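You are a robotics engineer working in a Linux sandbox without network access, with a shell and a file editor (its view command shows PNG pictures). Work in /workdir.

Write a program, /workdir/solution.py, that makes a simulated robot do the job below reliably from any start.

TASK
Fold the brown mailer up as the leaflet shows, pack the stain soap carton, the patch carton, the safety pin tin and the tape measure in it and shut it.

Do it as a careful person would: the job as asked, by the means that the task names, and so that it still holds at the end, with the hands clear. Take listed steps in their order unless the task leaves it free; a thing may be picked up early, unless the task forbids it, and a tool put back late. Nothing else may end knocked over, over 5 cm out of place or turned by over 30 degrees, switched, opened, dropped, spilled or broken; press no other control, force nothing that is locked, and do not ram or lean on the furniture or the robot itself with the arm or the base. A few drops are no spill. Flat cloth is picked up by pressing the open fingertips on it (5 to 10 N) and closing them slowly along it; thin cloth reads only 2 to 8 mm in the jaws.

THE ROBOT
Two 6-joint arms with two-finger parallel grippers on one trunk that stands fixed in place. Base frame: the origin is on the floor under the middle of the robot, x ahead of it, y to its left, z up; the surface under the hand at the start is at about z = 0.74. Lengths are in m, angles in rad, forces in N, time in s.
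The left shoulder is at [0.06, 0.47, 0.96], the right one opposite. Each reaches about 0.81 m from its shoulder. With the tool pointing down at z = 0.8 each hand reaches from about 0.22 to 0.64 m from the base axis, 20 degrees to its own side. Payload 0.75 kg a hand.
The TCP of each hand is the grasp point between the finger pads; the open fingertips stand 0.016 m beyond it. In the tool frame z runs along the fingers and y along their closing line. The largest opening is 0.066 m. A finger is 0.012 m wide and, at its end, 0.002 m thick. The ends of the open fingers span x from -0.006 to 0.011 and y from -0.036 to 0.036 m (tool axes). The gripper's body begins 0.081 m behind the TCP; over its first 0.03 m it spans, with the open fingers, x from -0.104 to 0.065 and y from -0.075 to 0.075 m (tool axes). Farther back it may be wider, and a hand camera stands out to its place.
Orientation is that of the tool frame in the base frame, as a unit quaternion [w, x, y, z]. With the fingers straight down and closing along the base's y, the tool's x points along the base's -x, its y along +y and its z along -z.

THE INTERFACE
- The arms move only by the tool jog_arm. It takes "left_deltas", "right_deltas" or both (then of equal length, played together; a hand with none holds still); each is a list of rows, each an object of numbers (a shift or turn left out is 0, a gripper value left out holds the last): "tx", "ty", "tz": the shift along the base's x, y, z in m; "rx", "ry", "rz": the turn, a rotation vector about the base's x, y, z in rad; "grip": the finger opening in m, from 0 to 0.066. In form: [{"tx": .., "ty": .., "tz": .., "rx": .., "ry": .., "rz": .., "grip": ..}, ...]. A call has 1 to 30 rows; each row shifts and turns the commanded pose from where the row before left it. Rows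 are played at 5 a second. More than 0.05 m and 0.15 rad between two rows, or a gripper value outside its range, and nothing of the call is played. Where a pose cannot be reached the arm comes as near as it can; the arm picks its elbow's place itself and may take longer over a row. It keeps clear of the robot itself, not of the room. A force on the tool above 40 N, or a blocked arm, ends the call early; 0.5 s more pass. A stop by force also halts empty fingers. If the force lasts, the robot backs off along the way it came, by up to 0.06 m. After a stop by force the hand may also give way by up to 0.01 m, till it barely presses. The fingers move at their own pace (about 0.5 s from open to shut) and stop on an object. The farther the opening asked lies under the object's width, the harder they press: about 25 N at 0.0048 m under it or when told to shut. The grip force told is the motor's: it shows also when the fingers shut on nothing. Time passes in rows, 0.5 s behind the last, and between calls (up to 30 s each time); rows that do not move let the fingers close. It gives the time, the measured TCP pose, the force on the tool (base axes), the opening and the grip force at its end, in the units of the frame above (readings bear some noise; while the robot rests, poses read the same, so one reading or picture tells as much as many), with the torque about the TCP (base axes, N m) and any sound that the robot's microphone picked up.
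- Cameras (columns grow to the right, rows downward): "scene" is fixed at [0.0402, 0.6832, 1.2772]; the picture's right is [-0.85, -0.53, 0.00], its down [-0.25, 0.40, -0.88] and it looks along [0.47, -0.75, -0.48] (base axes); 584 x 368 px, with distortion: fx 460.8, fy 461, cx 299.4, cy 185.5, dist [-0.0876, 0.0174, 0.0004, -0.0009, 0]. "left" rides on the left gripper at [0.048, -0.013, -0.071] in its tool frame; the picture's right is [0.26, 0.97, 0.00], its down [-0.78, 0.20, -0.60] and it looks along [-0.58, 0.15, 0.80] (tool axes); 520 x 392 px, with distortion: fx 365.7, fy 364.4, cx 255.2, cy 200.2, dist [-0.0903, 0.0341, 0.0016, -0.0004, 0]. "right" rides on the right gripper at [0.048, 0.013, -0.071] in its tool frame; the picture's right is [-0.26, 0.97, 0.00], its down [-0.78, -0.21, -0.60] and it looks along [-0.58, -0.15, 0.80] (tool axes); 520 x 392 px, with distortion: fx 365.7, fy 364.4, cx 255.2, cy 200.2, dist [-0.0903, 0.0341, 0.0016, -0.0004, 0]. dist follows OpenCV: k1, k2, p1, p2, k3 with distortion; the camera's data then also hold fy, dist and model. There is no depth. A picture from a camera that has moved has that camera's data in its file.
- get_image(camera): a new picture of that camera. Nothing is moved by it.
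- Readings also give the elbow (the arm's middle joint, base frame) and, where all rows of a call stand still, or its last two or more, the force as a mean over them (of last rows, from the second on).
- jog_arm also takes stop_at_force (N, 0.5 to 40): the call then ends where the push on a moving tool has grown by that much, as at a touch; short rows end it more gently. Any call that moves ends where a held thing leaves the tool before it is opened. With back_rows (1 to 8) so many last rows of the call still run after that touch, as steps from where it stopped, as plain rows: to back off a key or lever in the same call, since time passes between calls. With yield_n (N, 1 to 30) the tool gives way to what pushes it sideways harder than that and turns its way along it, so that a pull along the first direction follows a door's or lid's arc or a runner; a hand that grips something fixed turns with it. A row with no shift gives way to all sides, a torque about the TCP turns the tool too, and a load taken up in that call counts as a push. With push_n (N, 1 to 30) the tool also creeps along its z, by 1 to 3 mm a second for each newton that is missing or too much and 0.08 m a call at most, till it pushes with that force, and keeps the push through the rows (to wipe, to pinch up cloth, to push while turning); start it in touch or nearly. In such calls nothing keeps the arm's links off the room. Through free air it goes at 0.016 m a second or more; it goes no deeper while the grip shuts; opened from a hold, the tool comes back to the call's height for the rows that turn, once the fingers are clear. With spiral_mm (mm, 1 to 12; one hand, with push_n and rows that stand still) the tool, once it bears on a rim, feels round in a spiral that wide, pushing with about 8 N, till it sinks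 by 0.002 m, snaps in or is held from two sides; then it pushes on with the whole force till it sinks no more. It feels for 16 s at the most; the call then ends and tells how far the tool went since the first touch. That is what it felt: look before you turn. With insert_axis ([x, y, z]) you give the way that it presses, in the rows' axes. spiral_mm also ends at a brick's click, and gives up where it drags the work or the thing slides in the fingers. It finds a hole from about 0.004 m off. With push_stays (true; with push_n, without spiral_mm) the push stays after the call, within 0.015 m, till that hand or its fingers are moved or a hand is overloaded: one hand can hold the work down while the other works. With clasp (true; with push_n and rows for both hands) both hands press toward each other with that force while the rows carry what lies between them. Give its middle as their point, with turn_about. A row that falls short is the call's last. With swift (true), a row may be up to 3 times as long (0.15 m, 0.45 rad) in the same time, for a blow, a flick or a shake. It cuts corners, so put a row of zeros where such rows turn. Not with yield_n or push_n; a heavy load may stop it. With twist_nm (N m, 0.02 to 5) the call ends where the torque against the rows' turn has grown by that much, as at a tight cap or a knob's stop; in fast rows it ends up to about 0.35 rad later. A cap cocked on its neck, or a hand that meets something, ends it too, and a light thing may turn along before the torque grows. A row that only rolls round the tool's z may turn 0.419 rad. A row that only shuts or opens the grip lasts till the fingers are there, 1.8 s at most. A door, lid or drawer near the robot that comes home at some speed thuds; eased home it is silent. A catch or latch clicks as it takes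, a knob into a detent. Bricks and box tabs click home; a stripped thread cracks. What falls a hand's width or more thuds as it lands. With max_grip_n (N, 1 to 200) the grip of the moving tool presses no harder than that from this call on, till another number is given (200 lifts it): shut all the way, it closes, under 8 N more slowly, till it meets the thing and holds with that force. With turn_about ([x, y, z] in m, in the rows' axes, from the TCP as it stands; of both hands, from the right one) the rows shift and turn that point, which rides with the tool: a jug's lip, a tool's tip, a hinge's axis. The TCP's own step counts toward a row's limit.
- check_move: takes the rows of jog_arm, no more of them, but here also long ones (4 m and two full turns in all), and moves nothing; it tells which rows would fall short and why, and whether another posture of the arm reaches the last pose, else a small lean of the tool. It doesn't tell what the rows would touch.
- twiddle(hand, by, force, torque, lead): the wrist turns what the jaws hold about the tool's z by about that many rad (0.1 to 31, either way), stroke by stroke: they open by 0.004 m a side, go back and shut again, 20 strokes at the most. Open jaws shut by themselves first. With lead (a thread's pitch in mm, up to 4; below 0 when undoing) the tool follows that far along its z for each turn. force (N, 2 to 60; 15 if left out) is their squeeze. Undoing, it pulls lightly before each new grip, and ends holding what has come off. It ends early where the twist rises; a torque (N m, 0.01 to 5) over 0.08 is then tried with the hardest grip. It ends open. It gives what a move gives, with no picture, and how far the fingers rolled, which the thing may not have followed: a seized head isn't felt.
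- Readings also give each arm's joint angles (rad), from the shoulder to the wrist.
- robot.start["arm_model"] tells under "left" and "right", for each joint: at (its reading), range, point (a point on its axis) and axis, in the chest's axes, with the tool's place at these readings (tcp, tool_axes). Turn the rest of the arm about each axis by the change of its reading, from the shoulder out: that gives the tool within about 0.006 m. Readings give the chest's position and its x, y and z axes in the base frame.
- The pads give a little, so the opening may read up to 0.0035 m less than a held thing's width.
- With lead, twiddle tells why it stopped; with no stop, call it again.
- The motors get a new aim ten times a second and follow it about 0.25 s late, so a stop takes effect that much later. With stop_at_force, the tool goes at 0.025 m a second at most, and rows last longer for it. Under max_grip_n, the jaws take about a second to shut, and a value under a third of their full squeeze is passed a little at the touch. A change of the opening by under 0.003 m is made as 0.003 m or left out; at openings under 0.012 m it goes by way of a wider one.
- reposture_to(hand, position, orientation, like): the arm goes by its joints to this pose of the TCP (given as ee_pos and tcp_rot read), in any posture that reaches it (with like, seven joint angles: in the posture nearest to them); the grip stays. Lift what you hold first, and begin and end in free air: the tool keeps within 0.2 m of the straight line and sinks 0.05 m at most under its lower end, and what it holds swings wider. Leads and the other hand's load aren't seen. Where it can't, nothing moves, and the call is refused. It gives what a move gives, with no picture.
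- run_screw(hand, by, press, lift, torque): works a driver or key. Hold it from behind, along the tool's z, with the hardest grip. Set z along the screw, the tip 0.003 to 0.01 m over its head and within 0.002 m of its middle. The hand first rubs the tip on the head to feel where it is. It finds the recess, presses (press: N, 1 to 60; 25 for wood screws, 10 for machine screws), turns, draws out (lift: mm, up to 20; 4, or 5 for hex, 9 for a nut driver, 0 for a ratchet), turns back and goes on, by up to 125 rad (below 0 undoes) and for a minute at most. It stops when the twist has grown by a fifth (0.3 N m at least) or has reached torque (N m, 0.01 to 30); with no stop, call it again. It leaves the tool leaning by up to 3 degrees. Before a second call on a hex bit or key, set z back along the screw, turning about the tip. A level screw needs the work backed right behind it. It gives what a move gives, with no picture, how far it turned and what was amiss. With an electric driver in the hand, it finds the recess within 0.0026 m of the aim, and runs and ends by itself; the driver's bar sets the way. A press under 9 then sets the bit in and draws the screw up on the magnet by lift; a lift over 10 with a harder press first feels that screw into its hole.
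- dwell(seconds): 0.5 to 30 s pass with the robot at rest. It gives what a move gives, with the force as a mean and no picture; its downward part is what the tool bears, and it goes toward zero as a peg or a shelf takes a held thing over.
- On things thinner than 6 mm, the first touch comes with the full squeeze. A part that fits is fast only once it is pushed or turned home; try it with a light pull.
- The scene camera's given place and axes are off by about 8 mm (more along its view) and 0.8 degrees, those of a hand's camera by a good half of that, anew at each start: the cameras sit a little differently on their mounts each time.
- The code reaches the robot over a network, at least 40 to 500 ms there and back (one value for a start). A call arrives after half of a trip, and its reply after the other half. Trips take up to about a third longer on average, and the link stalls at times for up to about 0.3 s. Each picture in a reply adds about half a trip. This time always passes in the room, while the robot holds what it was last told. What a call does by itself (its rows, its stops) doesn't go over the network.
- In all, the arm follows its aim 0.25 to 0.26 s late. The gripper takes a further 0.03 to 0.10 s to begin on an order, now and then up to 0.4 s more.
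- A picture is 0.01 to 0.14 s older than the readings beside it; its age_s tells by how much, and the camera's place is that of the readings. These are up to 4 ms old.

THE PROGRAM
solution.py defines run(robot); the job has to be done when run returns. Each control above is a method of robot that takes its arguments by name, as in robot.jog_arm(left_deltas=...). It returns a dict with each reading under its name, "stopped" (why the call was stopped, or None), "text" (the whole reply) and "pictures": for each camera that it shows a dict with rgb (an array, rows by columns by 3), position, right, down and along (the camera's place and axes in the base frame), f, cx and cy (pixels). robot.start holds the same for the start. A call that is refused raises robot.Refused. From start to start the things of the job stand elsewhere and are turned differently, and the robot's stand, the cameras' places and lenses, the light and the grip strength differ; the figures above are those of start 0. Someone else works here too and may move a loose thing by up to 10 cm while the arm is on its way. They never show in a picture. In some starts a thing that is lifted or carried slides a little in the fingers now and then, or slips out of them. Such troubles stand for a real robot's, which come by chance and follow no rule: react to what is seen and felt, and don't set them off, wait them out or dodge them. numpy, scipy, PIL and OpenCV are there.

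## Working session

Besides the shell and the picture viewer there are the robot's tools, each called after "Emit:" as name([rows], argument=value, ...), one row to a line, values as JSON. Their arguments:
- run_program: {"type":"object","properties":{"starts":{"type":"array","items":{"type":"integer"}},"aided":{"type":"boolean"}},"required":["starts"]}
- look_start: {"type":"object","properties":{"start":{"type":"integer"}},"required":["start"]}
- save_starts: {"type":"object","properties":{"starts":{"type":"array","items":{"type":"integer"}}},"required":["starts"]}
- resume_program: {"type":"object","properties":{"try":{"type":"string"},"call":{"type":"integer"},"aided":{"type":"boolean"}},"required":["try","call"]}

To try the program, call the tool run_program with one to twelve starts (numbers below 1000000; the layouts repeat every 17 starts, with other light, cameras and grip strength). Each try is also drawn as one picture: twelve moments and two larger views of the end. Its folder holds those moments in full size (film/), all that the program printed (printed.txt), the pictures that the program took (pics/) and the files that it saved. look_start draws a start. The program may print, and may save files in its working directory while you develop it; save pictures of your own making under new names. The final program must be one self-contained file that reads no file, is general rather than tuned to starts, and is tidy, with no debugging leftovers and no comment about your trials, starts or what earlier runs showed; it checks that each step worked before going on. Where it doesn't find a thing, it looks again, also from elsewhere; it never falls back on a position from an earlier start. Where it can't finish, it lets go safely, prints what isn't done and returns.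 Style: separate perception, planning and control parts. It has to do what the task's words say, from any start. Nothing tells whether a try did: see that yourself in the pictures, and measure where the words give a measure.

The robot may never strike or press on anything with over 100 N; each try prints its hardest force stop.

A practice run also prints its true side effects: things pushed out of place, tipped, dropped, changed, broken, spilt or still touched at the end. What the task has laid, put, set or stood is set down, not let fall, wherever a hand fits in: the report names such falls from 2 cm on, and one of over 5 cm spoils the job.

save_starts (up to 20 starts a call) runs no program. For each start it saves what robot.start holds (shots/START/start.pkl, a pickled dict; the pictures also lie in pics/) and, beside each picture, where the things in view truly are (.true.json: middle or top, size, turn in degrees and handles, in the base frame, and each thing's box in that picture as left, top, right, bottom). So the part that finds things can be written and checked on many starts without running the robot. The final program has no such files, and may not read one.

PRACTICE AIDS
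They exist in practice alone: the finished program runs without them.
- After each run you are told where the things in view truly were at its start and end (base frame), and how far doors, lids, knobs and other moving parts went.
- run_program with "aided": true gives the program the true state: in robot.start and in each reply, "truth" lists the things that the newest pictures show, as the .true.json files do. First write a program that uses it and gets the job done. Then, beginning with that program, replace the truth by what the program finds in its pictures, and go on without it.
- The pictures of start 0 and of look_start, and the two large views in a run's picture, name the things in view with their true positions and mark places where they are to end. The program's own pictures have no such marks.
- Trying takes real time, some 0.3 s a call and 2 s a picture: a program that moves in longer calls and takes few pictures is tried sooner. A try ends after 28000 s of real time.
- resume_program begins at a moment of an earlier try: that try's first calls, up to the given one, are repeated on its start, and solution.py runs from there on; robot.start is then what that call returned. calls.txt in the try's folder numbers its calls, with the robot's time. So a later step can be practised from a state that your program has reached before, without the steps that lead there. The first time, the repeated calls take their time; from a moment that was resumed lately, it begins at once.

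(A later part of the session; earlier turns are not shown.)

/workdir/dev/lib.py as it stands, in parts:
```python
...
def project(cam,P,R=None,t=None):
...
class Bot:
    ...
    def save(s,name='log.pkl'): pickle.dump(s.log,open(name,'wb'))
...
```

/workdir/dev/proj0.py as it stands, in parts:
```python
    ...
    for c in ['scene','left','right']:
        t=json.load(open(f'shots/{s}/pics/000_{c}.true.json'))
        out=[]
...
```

Emit:
run_program(starts=[0], aided=true)

```text
start 0: the program ran to its end; ended at 32 s after 27 calls; force stops 0; side effects: none; picture: runs/002_start0/film.png
truly, at the start (base frame, m): brown mailer middle [0.346, -0.151, 0.741], turned -104.0 degrees; stain soap carton middle [0.353, 0.232, 0.757], turned 0.0 degrees; brown mailer inside top [0.35, -0.152, 0.743], turned -104.0 degrees; patch carton middle [0.475, 0.148, 0.756], turned 0.0 degrees; safety pin tin middle [0.353, 0.148, 0.757], turned -90.0 degrees; tape measure middle [0.477, 0.232, 0.756], turned 0.0 degrees; brown mailer front wall middle [0.251, -0.127, 0.741], turned to 0.0 degrees (shut 90.0, open 0.0); brown mailer left outer wall middle [0.379, -0.02, 0.741], turned to 0.0 degrees (shut 90.0, open 0.0); brown mailer back wall middle [0.441, -0.174, 0.741], turned to -0.0 degrees (shut 90.0, open 0.0); brown mailer left front ear middle [0.283, -0.002, 0.741], turned to -0.0 degrees (shut 90.0, open 0.0); brown mailer left wall top middle [0.387, 0.014, 0.741], turned to 0.0 degrees (shut 90.0, open 0.0); brown mailer left back ear middle [0.471, -0.048, 0.741], turned to 0.0 degrees (shut 90.0, open 0.0); brown mailer left inner wall middle [0.395, 0.047, 0.741], turned to 0.0 degrees (shut 90.0, open 0.0); brown mailer right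 outer wall middle [0.314, -0.282, 0.741], turned to 0.0 degrees (shut 90.0, open 0.0); brown mailer right back ear middle [0.409, -0.3, 0.741], turned to 0.0 degrees (shut 90.0, open 0.0); brown mailer right wall top middle [0.305, -0.316, 0.741], turned to 0.0 degrees (shut 90.0, open 0.0)
truly, at the end (base frame, m): brown mailer middle [0.346, -0.151, 0.741], turned -104.0 degrees; stain soap carton middle [0.353, 0.232, 0.757], turned 0.0 degrees; brown mailer inside top [0.35, -0.152, 0.743], turned -104.0 degrees; patch carton middle [0.475, 0.148, 0.756], turned 0.0 degrees; safety pin tin middle [0.353, 0.148, 0.757], turned -90.0 degrees; tape measure middle [0.477, 0.232, 0.756], turned 0.0 degrees; brown mailer lid middle [0.535, -0.197, 0.741], turned to 0.0 degrees (shut 90.0, open 0.0); brown mailer tuck flap middle [0.625, -0.22, 0.741], turned to -0.0 degrees (shut 90.0, open 0.0); brown mailer right lid wing middle [0.509, -0.31, 0.741], turned to 0.0 degrees (shut 90.0, open 0.0); brown mailer back wall middle [0.441, -0.174, 0.741], turned to -0.0 degrees (shut 90.0, open 0.0); brown mailer left lid wing middle [0.564, -0.086, 0.741], turned to 0.0 degrees (shut 90.0, open 0.0); brown mailer right back ear middle [0.409, -0.3, 0.741], turned to 0.0 degrees (shut 90.0, open 0.0); brown mailer left back ear middle [0.471, -0.048, 0.741], turned to 0.0 degrees (shut 90.0, open 0.0); mailer leaflet middle [0.835, -0.156, 0.873], turned -102.0 degrees; brown mailer right outer wall middle [0.314, -0.282, 0.741], turned to 0.0 degrees (shut 90.0, open 0.0); brown mailer left outer wall middle [0.379, -0.02, 0.741], turned to 0.0 degrees (shut 90.0, open 0.0)
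truly, parts that move: brown mailer front wall turns from 90 (shut) to 0 (open) degrees: 0 at the start, 0 to 0 on the way, 0 at the end; brown mailer left outer wall turns from 90 (shut) to 0 (open) degrees: 0 at the start, 0 to 0 on the way, 0 at the end; brown mailer back wall turns from 90 (shut) to 0 (open) degrees: -0 at the start, -0 to -0 on the way, -0 at the end; brown mailer left front ear turns from 90 (shut) to 0 (open) degrees: -0 at the start, -0 to -0 on the way, -0 at the end; brown mailer left wall top turns from 90 (shut) to 0 (open) degrees: 0 at the start, 0 to 0 on the way, 0 at the end; brown mailer left back ear turns from 90 (shut) to 0 (open) degrees: 0 at the start, 0 to 0 on the way, 0 at the end; brown mailer left inner wall turns from 90 (shut) to 0 (open) degrees: 0 at the start, 0 to 0 on the way, 0 at the end; brown mailer right outer wall turns from 90 (shut) to 0 (open) degrees: 0 at the start, 0 to 0 on the way, 0 at the end
.5, 0.6] op 0.0659
zero right p [ 0.3296 -0.1673  0.9975] err mm [-0.4  2.7 -2.5] deg [-0.3  0.3 -0.2] F [3.5, 3.5, 0.1] op 0.0659
zero right p [ 0.3295 -0.1674  0.9975] err mm [-0.5  2.6 -2.5] deg [-0.3  0.3 -0.2] F [2.5, 3.2, -0.2] op 0.0659
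dict_keys(['stopped', 'text', 'taken', 'truth', 'pictures']) taken
[0.7292 0.3327 1.4017 0.3328 1.7822 0.7374]
 right p [ 0.2981 -0.1692  1.0032] err mm [-1.9  0.8  3.2] deg [-0.2 -0.4 -0.7] F [-4.4, -3.2, -1.9] op 0.0659
[0.735 0.325 1.401 0.333 1.782 0.756]
[0.687  0.4802 1.4422 0.3093 1.6166 0.6385]
 right p [ 0.3269 -0.1684  0.9274] err mm [-3.1  1.6  7.4] deg [ 0.6 -0.8 -0.6] F [0.5, 1.0, 1.9] op 0.0659
[0.693 0.456 1.452 0.314 1.611 0.653]
[0.5527 0.5938 1.1155 0.2102 1.7734 0.5595]
 right p [ 0.416  -0.199   0.9511] err mm [-4.   1.   1.1] deg [ 0.2  0.2 -0.7] F [-5.6, -2.5, -0.4] op 0.0659
[0.555 0.581 1.136 0.22  1.765 0.572]
[ 0.5155 -0.012   1.8561  0.      1.2974 -0.3845]
 right p [ 0.3601 -0.2975  0.9822] err mm [0.1 2.5 2.2] deg [ 0.7  1.7 -0.4] F [4.4, 1.7, 0.8] op 0.0659
[ 0.508  0.003  1.831  0.024  1.33  -0.393]
[ 0.5071 -0.0925  2.055   0.      1.1791 -0.9929]
 right p [ 0.3294 -0.3177  0.9542] err mm [-0.6  2.3  4.2] deg [0.4 2.3 0.2] F [3.0, 1.6, 0.7] op 0.0659
[ 0.499 -0.075  2.021  0.024  1.229 -1.014]
[ 0.7939  0.2403  1.8404 -0.2005  1.2974 -0.6288]
 right p [ 0.3258 -0.2535  0.9041] err mm [-4.2 -3.5  4.1] deg [ 0.3  2.1 -0.4] F [-2.9, -3.0, -0.7] op 0.0659
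[ 0.78   0.23   1.84  -0.171  1.325 -0.658]
[ 0.6711  0.2653  1.4197  0.      1.4566 -1.9289]
 right p [ 0.3972 -0.2005  1.0027] err mm [-2.8 -0.5  2.7] deg [-1.6  2.5 -0.1] F [-4.7, -2.9, -2.2] op 0.0659
[ 0.672  0.291  1.375  0.005  1.525 -1.929]
[ 0.6711  0.2977  1.5418  0.      1.3021 -0.5289]
 right p [ 0.3988 -0.1972  0.9571] err mm [-1.2  2.8  7.1] deg [0.8 1.4 0.6] F [0.8, 0.6, 1.6] op 0.0659
[ 0.667  0.3    1.513  0.026  1.339 -0.552]
[ 0.5237  0.3003  1.4656 -0.165   1.1193  0.5766]
 right p [ 0.4962 -0.2491  0.9791] err mm [-3.8  0.9 -0.9] deg [0.2 0.8 0.7] F [-4.8, -2.5, -0.7] op 0.0659
[ 0.524  0.295  1.475 -0.148  1.122  0.557]
[ 0.3911  0.3504  1.5159 -0.189   0.9113  0.4797]
 right p [ 0.5489 -0.2994  0.9539] err mm [-1.1  0.6  3.9] deg [ 1.  -0.   0.1] F [1.2, 1.5, 1.4] op 0.0659
[ 0.386  0.339  1.52  -0.168  0.909  0.464]
[ 0.5799  0.5107  1.257  -0.2489  1.0476  0.6691]
 right p [ 0.5462 -0.2022  0.9478] err mm [-3.8 -2.2 -2.2] deg [0.2 0.7 0.5] F [-5.1, -2.9, -1.6] op 0.0659
[ 0.574  0.499  1.279 -0.232  1.04   0.651]
```

```bash
cd /workdir; ls runs/002_start0 runs/002_start0/pics runs/002_start0/film| head -70; head -c 2500 runs/002_start0/printed.txt; head -8 runs/002_start0/calls.txt
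cat > dev/mont.py <<'EOF'
import sys
from PIL import Image, ImageDraw
import glob
def mont(files,cols=3,scale=1.0,out='/tmp/m.png'):
    ims=[Image.open(f).convert('RGB') for f in files]
    W=int(max(i.size[0] for i in ims)*scale); H=int(max(i.size[1] for i in ims)*scale)
    o=Image.new('RGB',(W*cols,H*((len(ims)+cols-1)//cols)))
    for k,(im,f) in enumerate(zip(ims,files)):
        im=im.resize((int(im.size[0]*scale),int(im.size[1]*scale)),Image.LANCZOS)
        ImageDraw.Draw(im).text((3,3),f.split('/')[-1],fill=(255,255,0))
        o.paste(im,((k%cols)*W,(k//cols)*H))
    o.save(out)
if __name__=='__main__':
    mont(sys.argv[3:],int(sys.argv[1]),float(sys.argv[2]))
EOF
python3 dev/mont.py 4 0.9 runs/002_start0/pics/*right.png
```

```text
runs/002_start0:
calls.txt
film
film.png
log.pkl
pics
printed.txt
solution.py

runs/002_start0/film:
00_0s.png
01_0s.png
02_7s.png
03_7s.png
04_13s.png
05_13s.png
06_21s.png
07_21s.png
08_28s.png
09_28s.png
10_32s.png
11_32s.png

runs/002_start0/pics:
000_left.json
000_left.png
000_right.json
000_right.png
000_scene.json
000_scene.png
005_right.json
005_right.png
008_right.json
008_right.png
010_right.json
010_right.png
012_right.json
012_right.png
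015_right.json
015_right.png
017_right.json
017_right.png
019_right.json
019_right.png
022_right.json
022_right.png
024_right.json
024_right.png
027_right.json
027_right.png
029_right.json
029_right.png
031_right.json
031_right.png
 right p [ 0.3298 -0.1671  0.9976] err mm [-0.2  2.9 -2.4] deg [-0.3  0.3 -0.2] F [2.5, 4.4, 0.5] op 0.0659
time: 1.3
left_ee_pos: [0.3072, 0.1755, 1.0974]
left_tcp_rot: [-0.007, 0.001, 1.0, 0.007]
left_wrist_force: [-1.0, 0.2, -0.8]
left_moment: [0.0, -0.05, -0.01]
left_opening: 0.0659
left_grasp_force: 0.0
left_joint angles: [0.871, 0.11, 0.0, 1.309, 0.003, 1.744, 0.869]
left_elbow: [0.1191, 0.4, 1.2519]
right_ee_pos: [0.3298, -0.1671, 0.9976]
right_tcp_rot: [-0.003, 0.002, 1.0, -0.003]
right_wrist_force: [2.5, 4.4, 0.5]
right_moment: [-0.04, 0.02, 0.01]
right_opening: 0.0659
right_grasp_force: 0.0
right_joint angles: [0.843, 0.176, 0.0, 1.553, 0.002, 1.421, 0.845]
right_elbow: [0.134, -0.3868, 1.245]
right joints allow a turn about the tool's z of: [2.094, -3.84]
chest position: [0.0001, 0.0, 0.9599]
chest axes: [[1.0, 0.0, 0.0], [0.0, 1.0, 0.0], [0.0, 0.0, 1.0]]
dict_keys(['stopped', 'text', 'time', 'left_ee_pos', 'left_tcp_rot', 'left_wrist_force', 'left_moment', 'left_opening', 'left_grasp_force', 'left_joint angles', 'left_elbow', 'right_ee_pos', 'right_tcp_rot', 'right_wrist_force', 'right_moment', 'right_opening', 'right_grasp_force', 'right_joint angles', 'right_elbow', "right joints allow a turn about the tool's z of", 'chest position', 'chest axes', 'truth', 'pictures']) dict_keys([])
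zero right p [ 0.3297 -0.1672  0.9976] err mm [-0.3  2.8 -2.4] deg [-0.3  0.3 -0.2] F [3.4, 4.5, 0.6] op 0.0659
zero right p [ 0.3296 -0.1673  0.9975] err mm [-0.4  2.7 -2.5] deg [-0.3  0.3 -0.2] F [3.5, 3.5, 0.1] op 0.0659
zero right p [ 0.3295 -0.1674  0.9975] err mm [-0.5  2.6 -2.5] deg [-0.3  0.3 -0.2] F [2.5, 3.2, -0.2] op 0.0659
dict_keys(['stopped', 'text', 'taken', 'truth', 'pictures']) taken
[0.7292 0.3327 1.4017 0.3328 1.7822 0.7374]
 right p [ 0.2981 -0.1692  1.0032] err mm [-1.9  0.8  3.2] deg [-0.2 -0.4 -0.7] F [-4.4, -3.2, -1.9] op 0.0659
[0.735 0.325 1.401 0.333 1.782 0.756]
[0.687  0.4802 1.4422 0.3093 1.6166 0.6385]
 right p [ 0.3269 -0.1684  0.9274] err mm [-3.1  1.6  7.4] deg [ 0.6 -0.8 -0.6] F [0.5, 1.0, 1.9] op 0.0659
[0.693 0.456 1.452 0.314 1.611 0.653]
[0.5527 0.5938 1.1155 0.2102 1.7734 0.5595]
 right p [ 0.416  -0.199   0.9511] err mm [-4.   1.   1.1] deg [ 0.2  0.2 -0.7] F [-5.6, -2.5, -0.4] op 0.0659
[0.555 0.581 1.136 0.22  1.765 0.572]
[ 0.5155 -0.012   1.8561  0.      1.2974 -0.3845]
 right p [ 0.3601 -0.2975  0.9822] err mm [0.1 2.5 2.2] deg [ 0.7  1.7 -0.4] F [4.4, 1.7, 0.8] op 0.0659
[ 0.508  0.003  1.831  0.024  1.33  -0.393]
[ 01 1.3 s jog_arm
2 2.3 s jog_arm
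3 3.3 s jog_arm
4 4.3 s jog_arm
5 4.6 s get_image
6 6.5 s jog_arm
7 6.8 s get_image
8 8.6 s jog_arm
```

View /tmp/m.png

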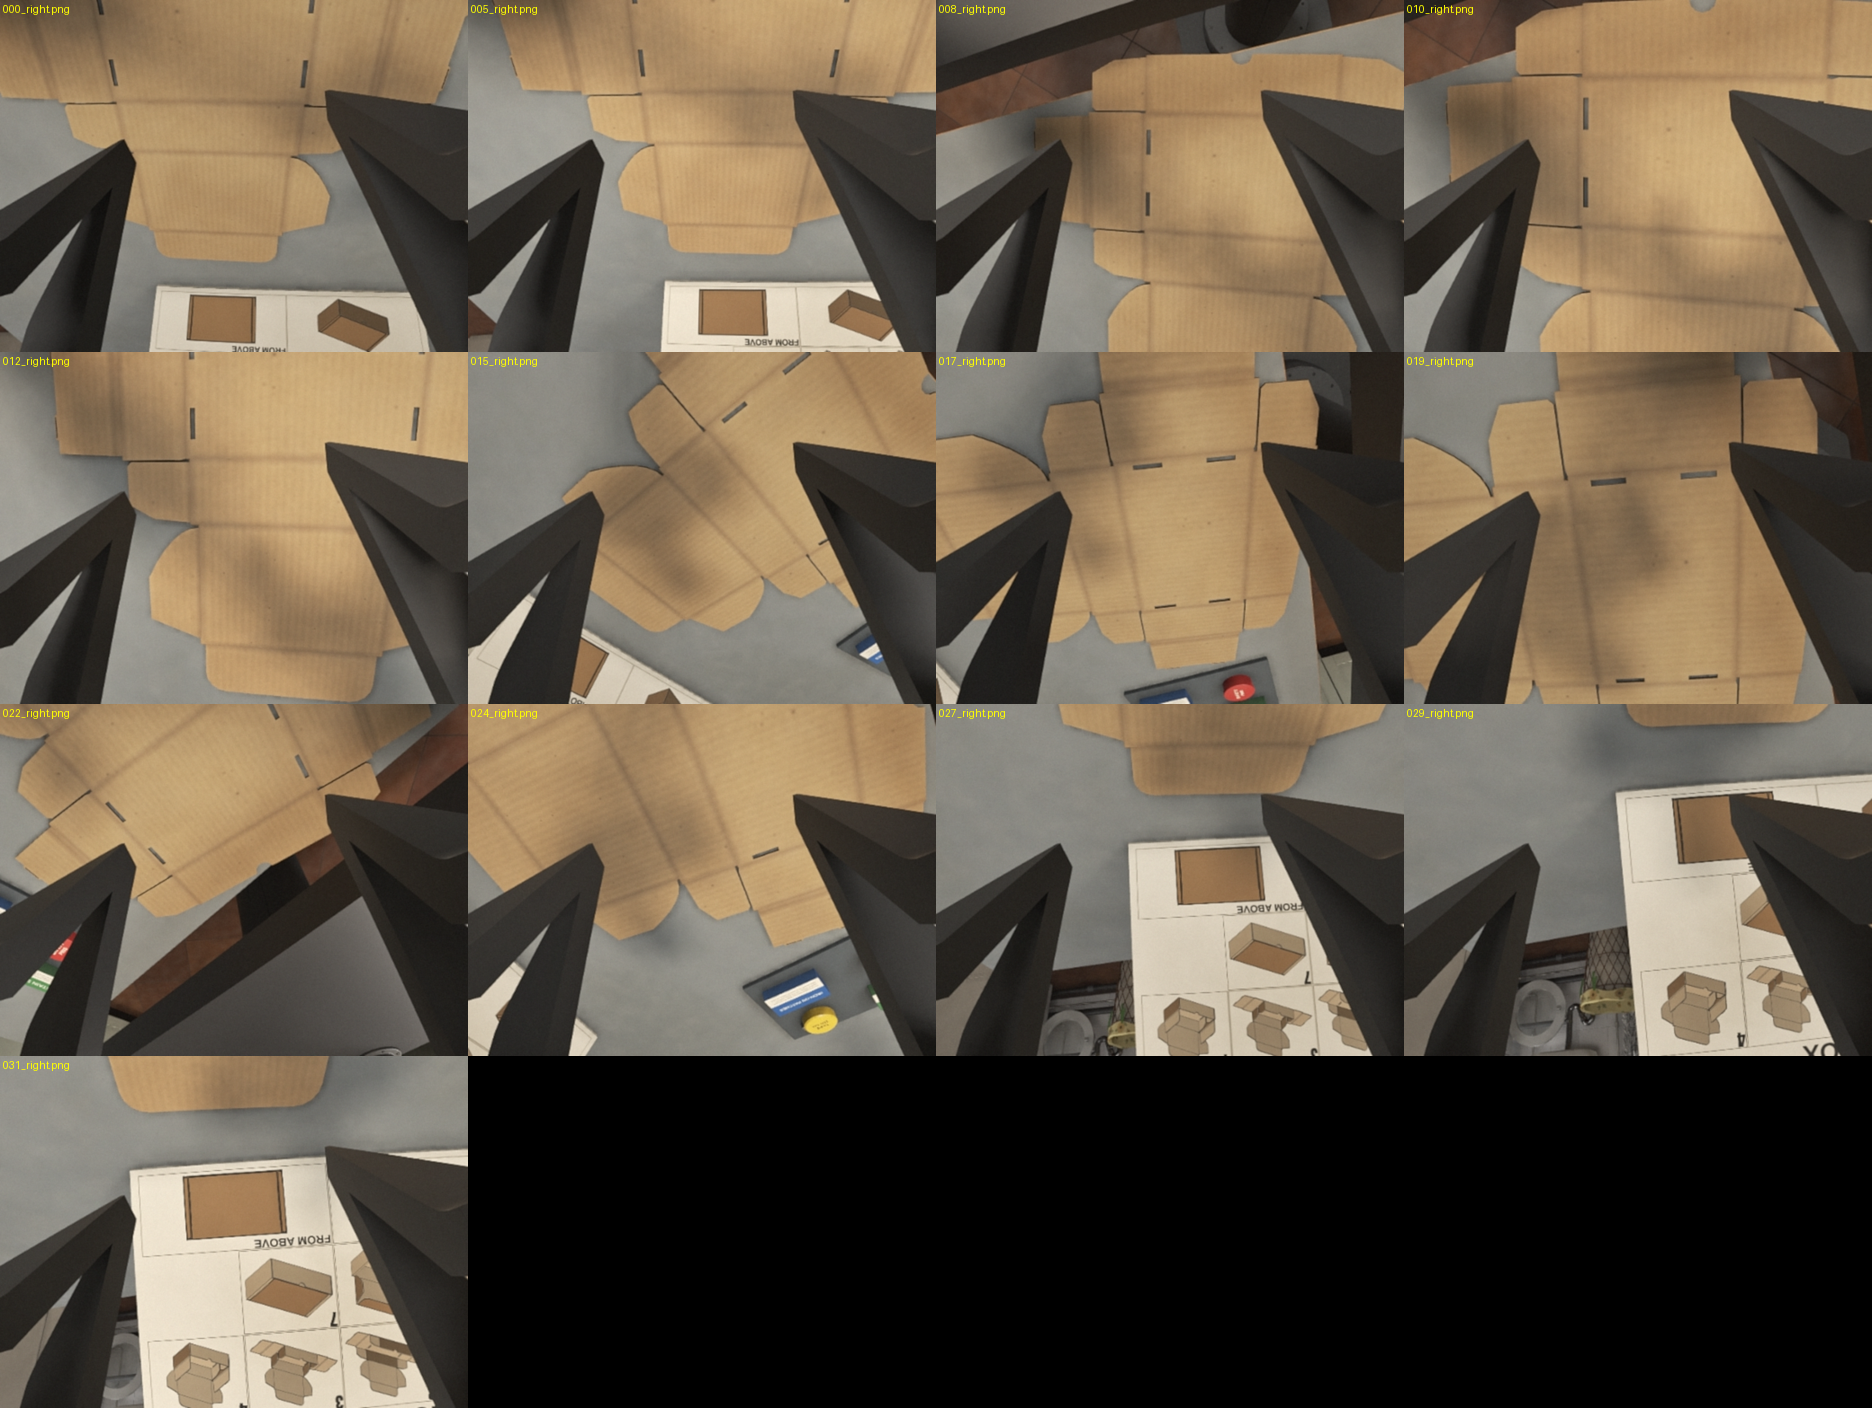

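```bash
cd /workdir; cat > dev/geo.py <<'EOF'
import json,pickle,sys; sys.path.insert(0,'dev')
from lib import *
from scipy.optimize import least_squares
obs=[]
sets=[]
for s in range(17):
    th={}
    for c in ['scene','left','right']:
        for t in json.load(open(f'shots/{s}/pics/000_{c}.true.json'))['things']: th[t['name']]=t
    sets.append(th)
log=pickle.load(open('runs/002_start0/log.pkl','rb'))
tr=log[5][1]['truth']; print(type(tr), tr.keys() if isinstance(tr,dict) else len(tr))
for tag,r in log:
    tr=r['truth']
    for t in (tr['things'] if isinstance(tr,dict) else tr): sets[0].setdefault(t['name'],t)
print(sets[0]['mailer leaflet']); print(sets[0].keys())
keys={}
for s,th in enumerate(sets):
    for n,t in th.items():
        if 'brown' not in n: continue
        for k in('centre','pivot','handles','top'):
            if k in t:
                v=t[k][0] if k=='handles' else t[k]; sg=-1 if 'right' in n else 1
                key=(n.replace('brown mailer','').replace('left ','').replace('right ',''),k)
                obs.append((s,keys.setdefault(key,len(keys)),sg,v[:2]))
x0=np.array([[*th['brown mailer']['centre'][:2],(th['brown mailer']['yaw']+90)*D] for th in sets]).ravel()
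def f(x):
    P=x[:51].reshape(17,3); G=x[51:].reshape(-1,2); r=[]
    for s,k,sg,v in obs:
        c,sn=np.cos(P[s,2]),np.sin(P[s,2]); g=G[k]*[1,sg]
        r+= [P[s,0]+c*g[0]-sn*g[1]-v[0],P[s,1]+sn*g[0]+c*g[1]-v[1]]
    return np.r_[r,G[keys[('','centre')]]*10,(P[:,2]-x0[2::3])*0.001]
o=least_squares(f,np.r_[x0,np.zeros(2*len(keys))]); G=o.x[51:].reshape(-1,2)
for k,i in sorted(keys.items()): print(k,np.round(G[i]*1e3,1))
np.save('dev/true_poses.npy',o.x[:51].reshape(17,3)); print(o.x[:3])
EOF
python3 dev/geo.py
```

```text
<class 'list'> 16
{'name': 'mailer leaflet', 'centre': [0.835, -0.156, 0.873], 'size': [0.42, 0.193, 0.265], 'yaw': -102.0, 'tilt': 0, 'foot_top_z': [0.74, 1.005]}
dict_keys(['brown mailer', 'stain soap carton', 'brown mailer inside', 'patch carton', 'safety pin tin', 'tape measure', 'brown mailer front wall', 'brown mailer left outer wall', 'brown mailer back wall', 'brown mailer left front ear', 'brown mailer left wall top', 'brown mailer left back ear', 'brown mailer left inner wall', 'brown mailer right outer wall', 'brown mailer right back ear', 'brown mailer right wall top', 'brown mailer right inner wall', 'brown mailer right front ear', 'brown mailer lid', 'brown mailer right lid wing', 'brown mailer left lid wing', 'brown mailer tuck flap', 'goods board', 'mailer leaflet'])
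('', 'centre') [0. 0.]
(' back ear', 'centre') [ 96.6 129.8]
(' back ear', 'handles') [ 92.7 154.4]
(' back ear', 'pivot') [98.7 99.9]
(' back wall', 'centre') [98.1  0.1]
(' back wall', 'pivot') [66.3 -0.1]
(' front ear', 'centre') [-96.8 129.9]
(' front ear', 'handles') [-92.9 154.4]
(' front ear', 'pivot') [-98.9  99.9]
(' front wall', 'centre') [-97.8  -0. ]
(' front wall', 'pivot') [-66.6  -0. ]
(' inner wall', 'centre') [ -0.1 204.2]
(' inner wall', 'handles') [ -0.1 227.4]
(' inner wall', 'pivot') [ -0.  173.1]
(' inside', 'top') [ 3.9 -0.1]
(' lid', 'centre') [194.3   0.1]
(' lid', 'pivot') [129.3  -0.2]
(' lid wing', 'centre') [196.  115.4]
(' lid wing', 'handles') [210.2 138. ]
(' lid wing', 'pivot') [192.6  92. ]
(' outer wall', 'centre') [ -0. 135.]
(' outer wall', 'pivot') [ -0.  103.3]
(' tuck flap', 'centre') [287.3  -0.2]
(' tuck flap', 'handles') [307.2  -0.4]
(' tuck flap', 'pivot') [259.3   0. ]
(' wall top', 'centre') [ -0.1 169.9]
(' wall top', 'pivot') [ -0.1 166.3]
[ 0.3462 -0.1509 -0.2422]
```

```bash
cd /workdir; cat > dev/rect.py <<'EOF'
import sys; sys.path.insert(0,'dev')
from lib import *
log=pickle.load(open('runs/002_start0/log.pkl','rb'))
pics=[r['pictures']['right'] for t,r in log if 'right' in r['pictures']]
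pose=np.array([0.3462,-0.1509,-0.2422])
def W(uv,z=0.743):
    uv=np.atleast_2d(uv); c,s=np.cos(pose[2]),np.sin(pose[2])
    return np.c_[pose[0]+c*uv[:,0]-s*uv[:,1],pose[1]+s*uv[:,0]+c*uv[:,1],np.full(len(uv),z)]
S=0.0005
us=np.arange(0.34,-0.16,-S); vs=np.arange(0.26,-0.26,-S)
U,V=np.meshgrid(us,vs,indexing='ij')
def rect(cam,R=None,t=None):
    p=project(cam,W(np.c_[U.ravel(),V.ravel()]),R,t).astype('f4').reshape(*U.shape,2)
    return cv2.remap(cam['rgb'],p[...,0],p[...,1],cv2.INTER_CUBIC)
if __name__=='__main__':
    o=np.hstack([rect(pics[i]) for i in (2,4)]); cv2.imwrite('/tmp/m.png',o[...,::-1])
EOF
python3 dev/rect.py
```

```text
(no output)
```

View /tmp/m.png

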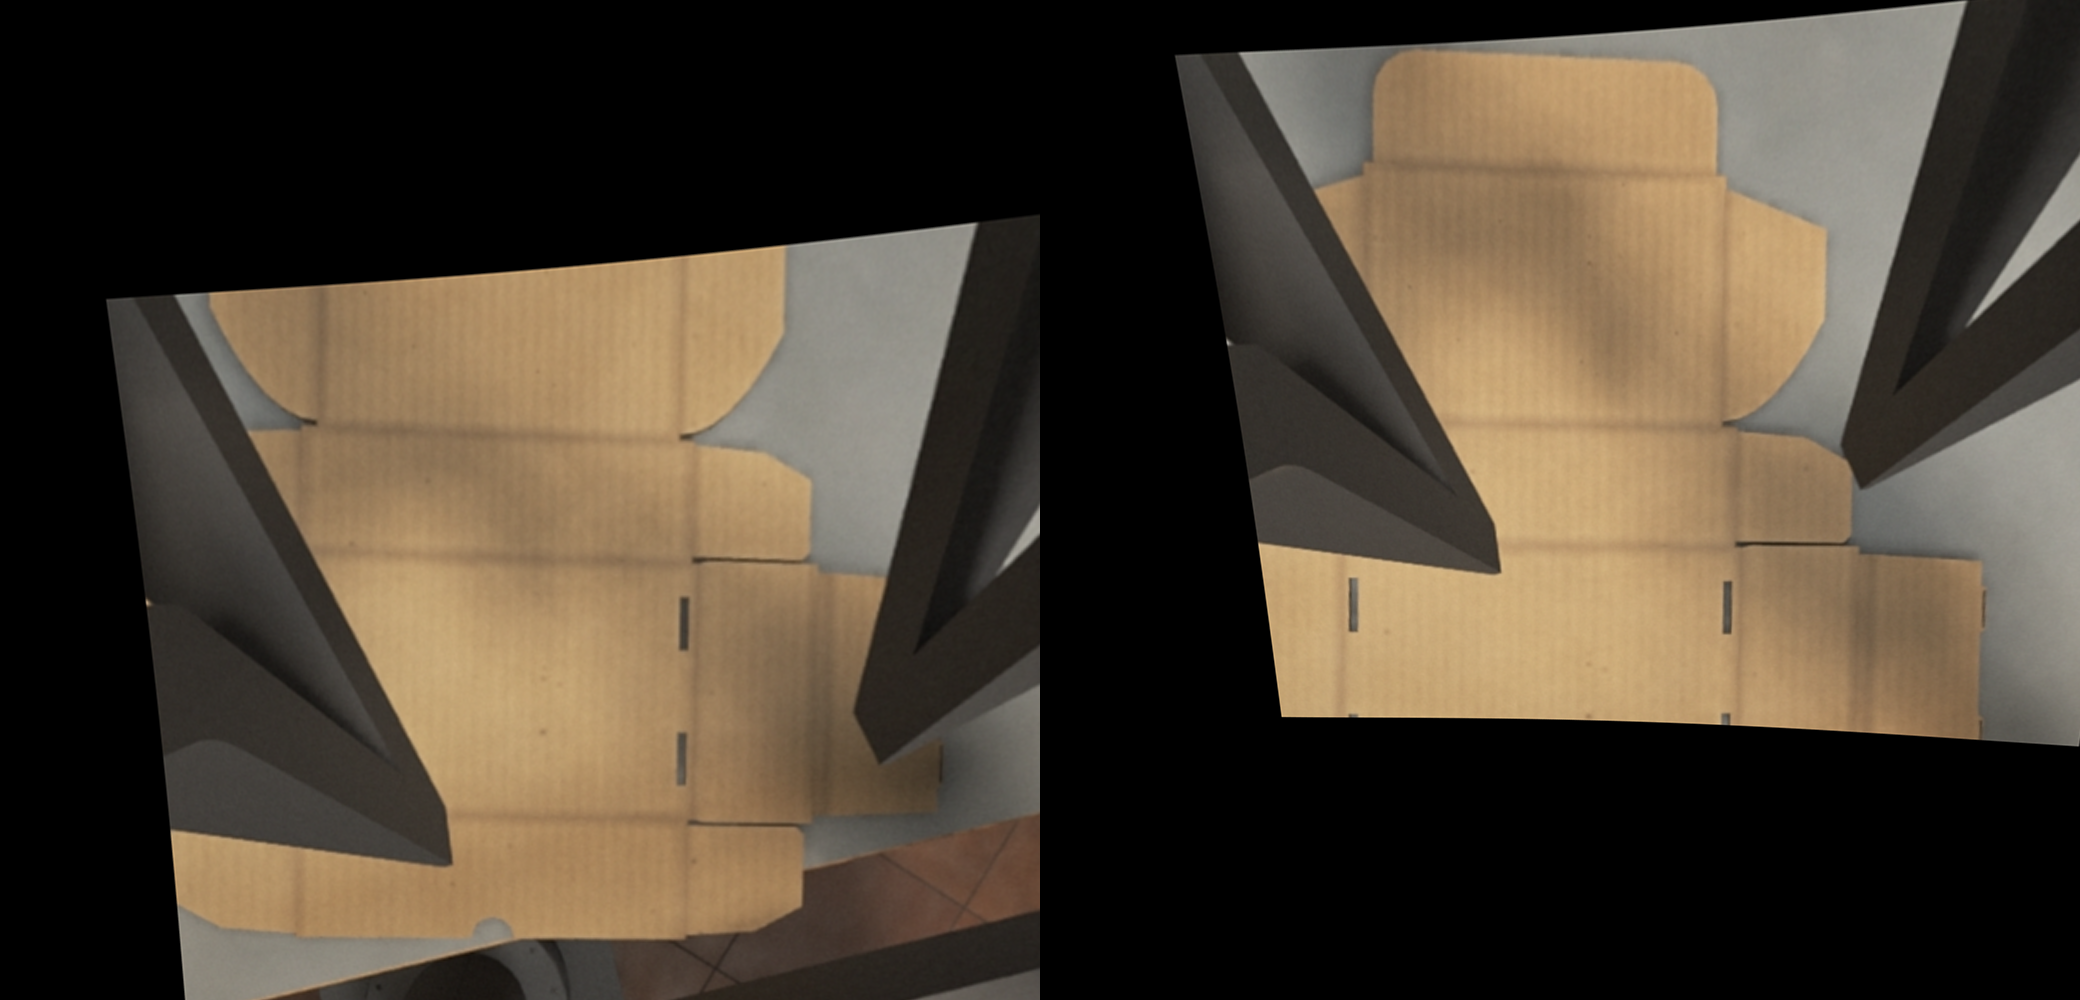

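```bash
cd /workdir; cat > dev/rect2.py <<'EOF'
import sys; sys.path.insert(0,'dev')
from rect import *
from scipy.optimize import least_squares
def refine(cam,corr,off=0):
    px=np.array([c[0] for c in corr],float); px[:,0]-=off
    img=project(cam,W(np.c_[0.34-px[:,1]*S,0.26-px[:,0]*S])); P=W(np.array([c[1] for c in corr])/1e3)
    R=np.array([cam['right'],cam['down'],cam['along']])
    o=least_squares(lambda x:np.r_[(project(cam,P,R@rv(x[:3]).T,cam['position']+x[3:])-img).ravel(),x[3:]*50],np.zeros(6))
    print(o.x[:3]/D,o.x[3:]*1e3,np.abs(o.fun).max())
    return R@rv(o.x[:3]).T,cam['position']+o.x[3:]
A=refine(pics[2],[((682,437),(129.3,-92)),((693,562),(66.5,-100)),((689,821),(-66.5,-100)),((303,426),(129.3,100)),((299,937),(-129.3,100)),((685,939),(-129.3,-100))])
B=refine(pics[4],[((1725,427),(129.3,-92)),((1738,546),(66.5,-100)),((1726,177),(259.3,-92)),((1366,163),(259.3,92)),((1859,547),(66.5,-173.1)),((1353,604),(33.3,96.5)),((1727,607),(33.3,-96.5))],1040)
S2=0.00025
def zoom(cam,RT,u0,u1,v0,v1):
    us=np.arange(u1,u0,-S2); vs=np.arange(v1,v0,-S2); U,V=np.meshgrid(us,vs,indexing='ij')
    p=project(cam,W(np.c_[U.ravel(),V.ravel()]),*RT).astype('f4').reshape(*U.shape,2)
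    im=cv2.remap(cam['rgb'],p[...,0],p[...,1],cv2.INTER_CUBIC)
    for u in np.arange(np.ceil(u0*100),u1*100):
        for v in np.arange(np.ceil(v0*100),v1*100):
            r,c=int(round((u1-u/100)/S2)),int(round((v1-v/100)/S2)); cv2.circle(im,(c,r),1,(0,0,255),-1)
            if u%4==0 and v%4==0: cv2.putText(im,f'{int(u*10)},{int(v*10)}',(c+2,r-2),0,0.35,(0,0,160),1)
    return im
a=zoom(pics[4],B,0.02,0.325,-0.245,-0.05); b=zoom(pics[2],A,-0.14,0.165,-0.245,0.02)
cv2.imwrite('/tmp/m.png',np.hstack([a[:1220],b[:1220]])[...,::-1])
EOF
python3 dev/rect2.py
```

```text
[-1.2958  1.9713  0.9387] [12.0444 -5.0677 11.0873] 0.6022203393595015
[-4.2167  1.8814  0.6356] [ 5.8306 14.9586 14.0985] 3.6326841000181105
```

View /tmp/m.png

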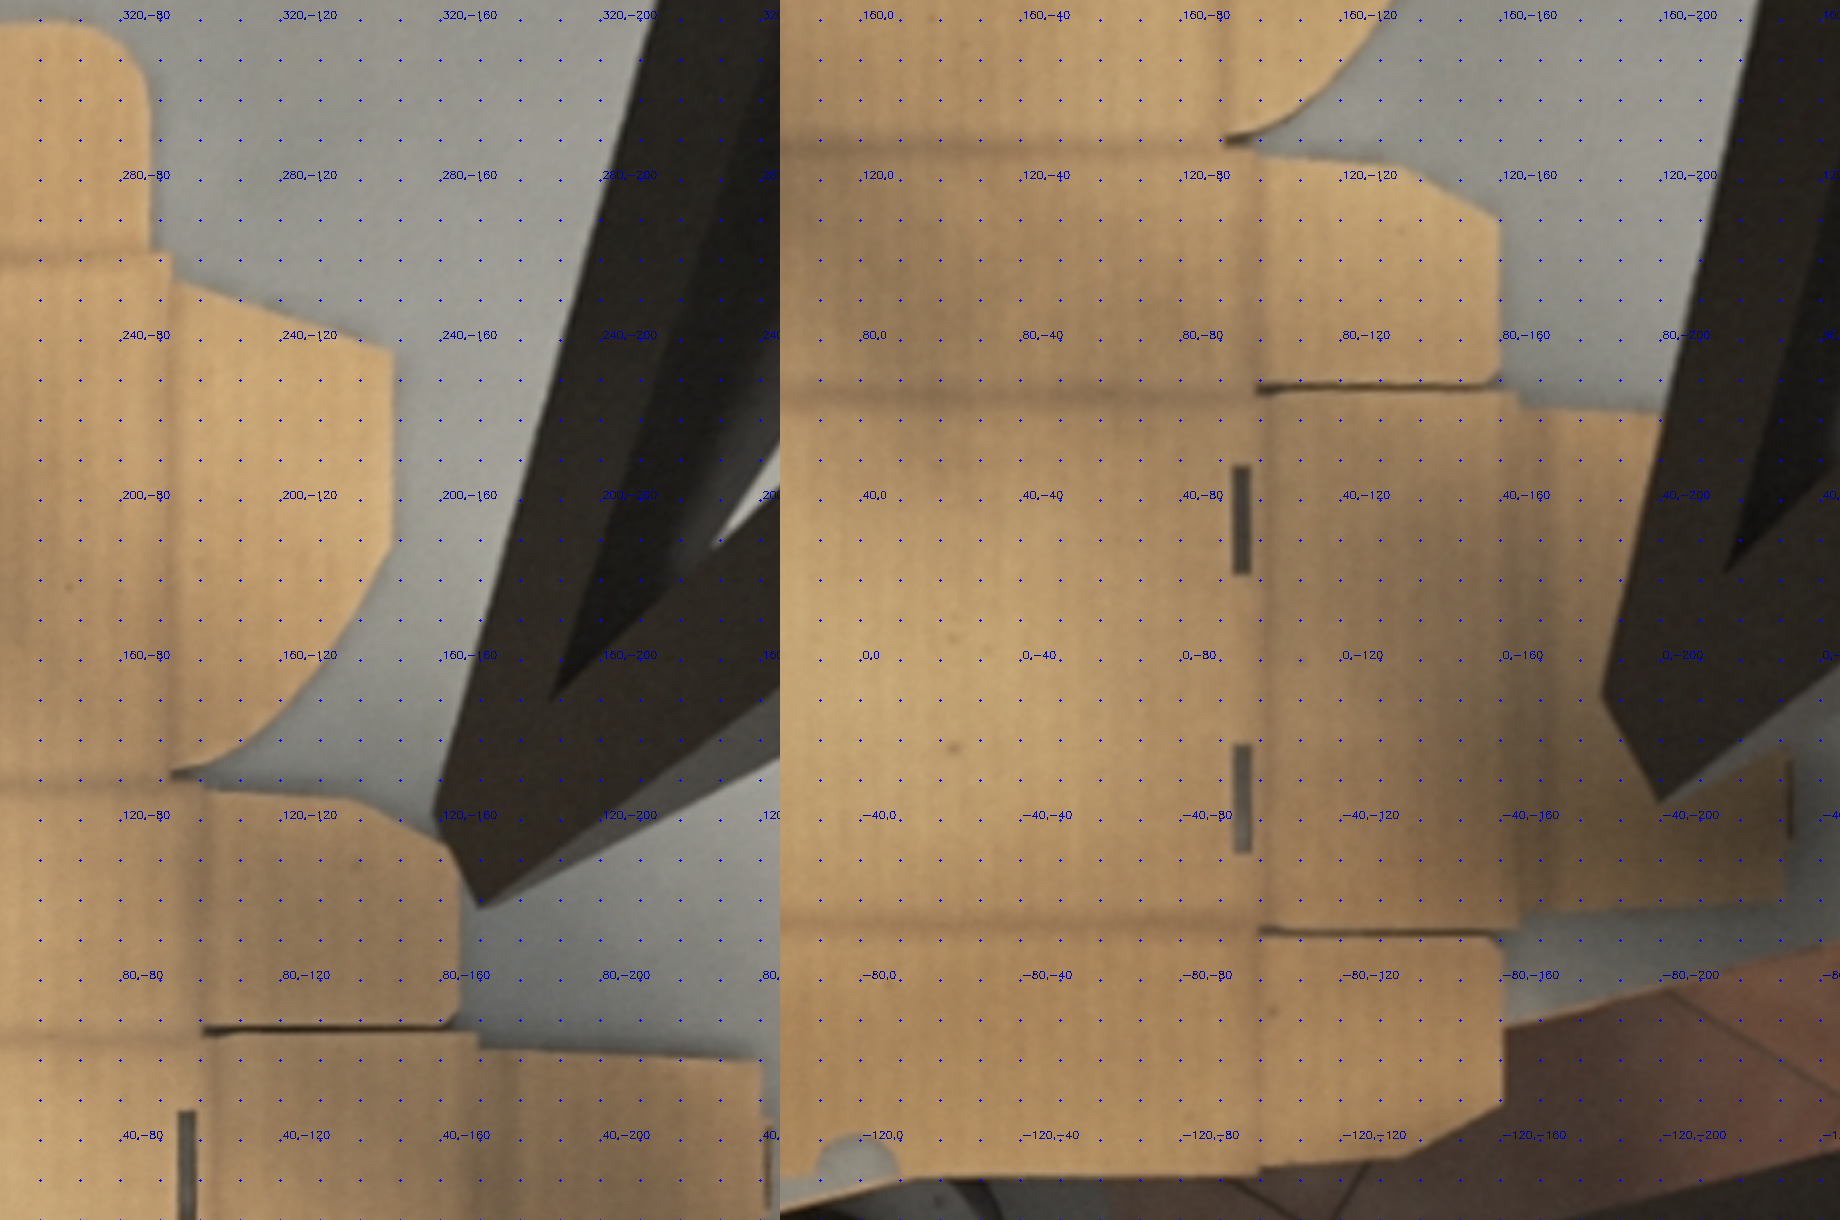

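```bash
cd /workdir; cat > dev/beam.py <<'EOF'
import sys; sys.path.insert(0,'dev')
from lib import *
def ray(cam,px):
    K=np.array([[cam['f'],0,cam['cx']],[0,cam['fy'],cam['cy']],[0,0,1]])
    n=cv2.undistortPoints(np.array(px,float).reshape(-1,1,2),K,cam['dist']).reshape(-1,2)
    return np.c_[n,np.ones(len(n))]@np.array([cam['right'],cam['down'],cam['along']])
def hit(cam,px,z):
    d=ray(cam,px); return cam['position']+d*((z-cam['position'][2])/d[:,2])[:,None]
if __name__=='__main__':
    ims=[]
    for s in (12,15,4,16):
        cam=pickle.load(open(f'shots/{s}/start.pkl','rb'))['pictures']['scene']; im=cv2.resize(cam['rgb'],None,fx=1.6,fy=1.6)
        for (x,z),col in {(0.20,0.833):(255,0,0),(0.20,0.80):(0,255,0),(0.18,0.833):(255,255,0)}.items():
            p=project(cam,np.c_[np.full(20,x),np.linspace(-0.5,0.6,20),np.full(20,z)])*1.6
            for a in p: cv2.circle(im,(int(a[0]),int(a[1])),1,col,-1)
        ims.append(im)
        if s==15: print(hit(cam,[(136,21),(504,21),(526,260),(122,240)],0.74))
    cv2.imwrite('/tmp/m.png',np.vstack([np.hstack(ims[:2]),np.hstack(ims[2:])])[...,::-1])
EOF
python3 dev/beam.py
```

```text
[[ 0.898   0.513   0.74  ]
 [ 0.8982 -0.7206  0.74  ]
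 [ 0.1095 -0.7228  0.74  ]
 [ 0.1799  0.5133  0.74  ]]
```

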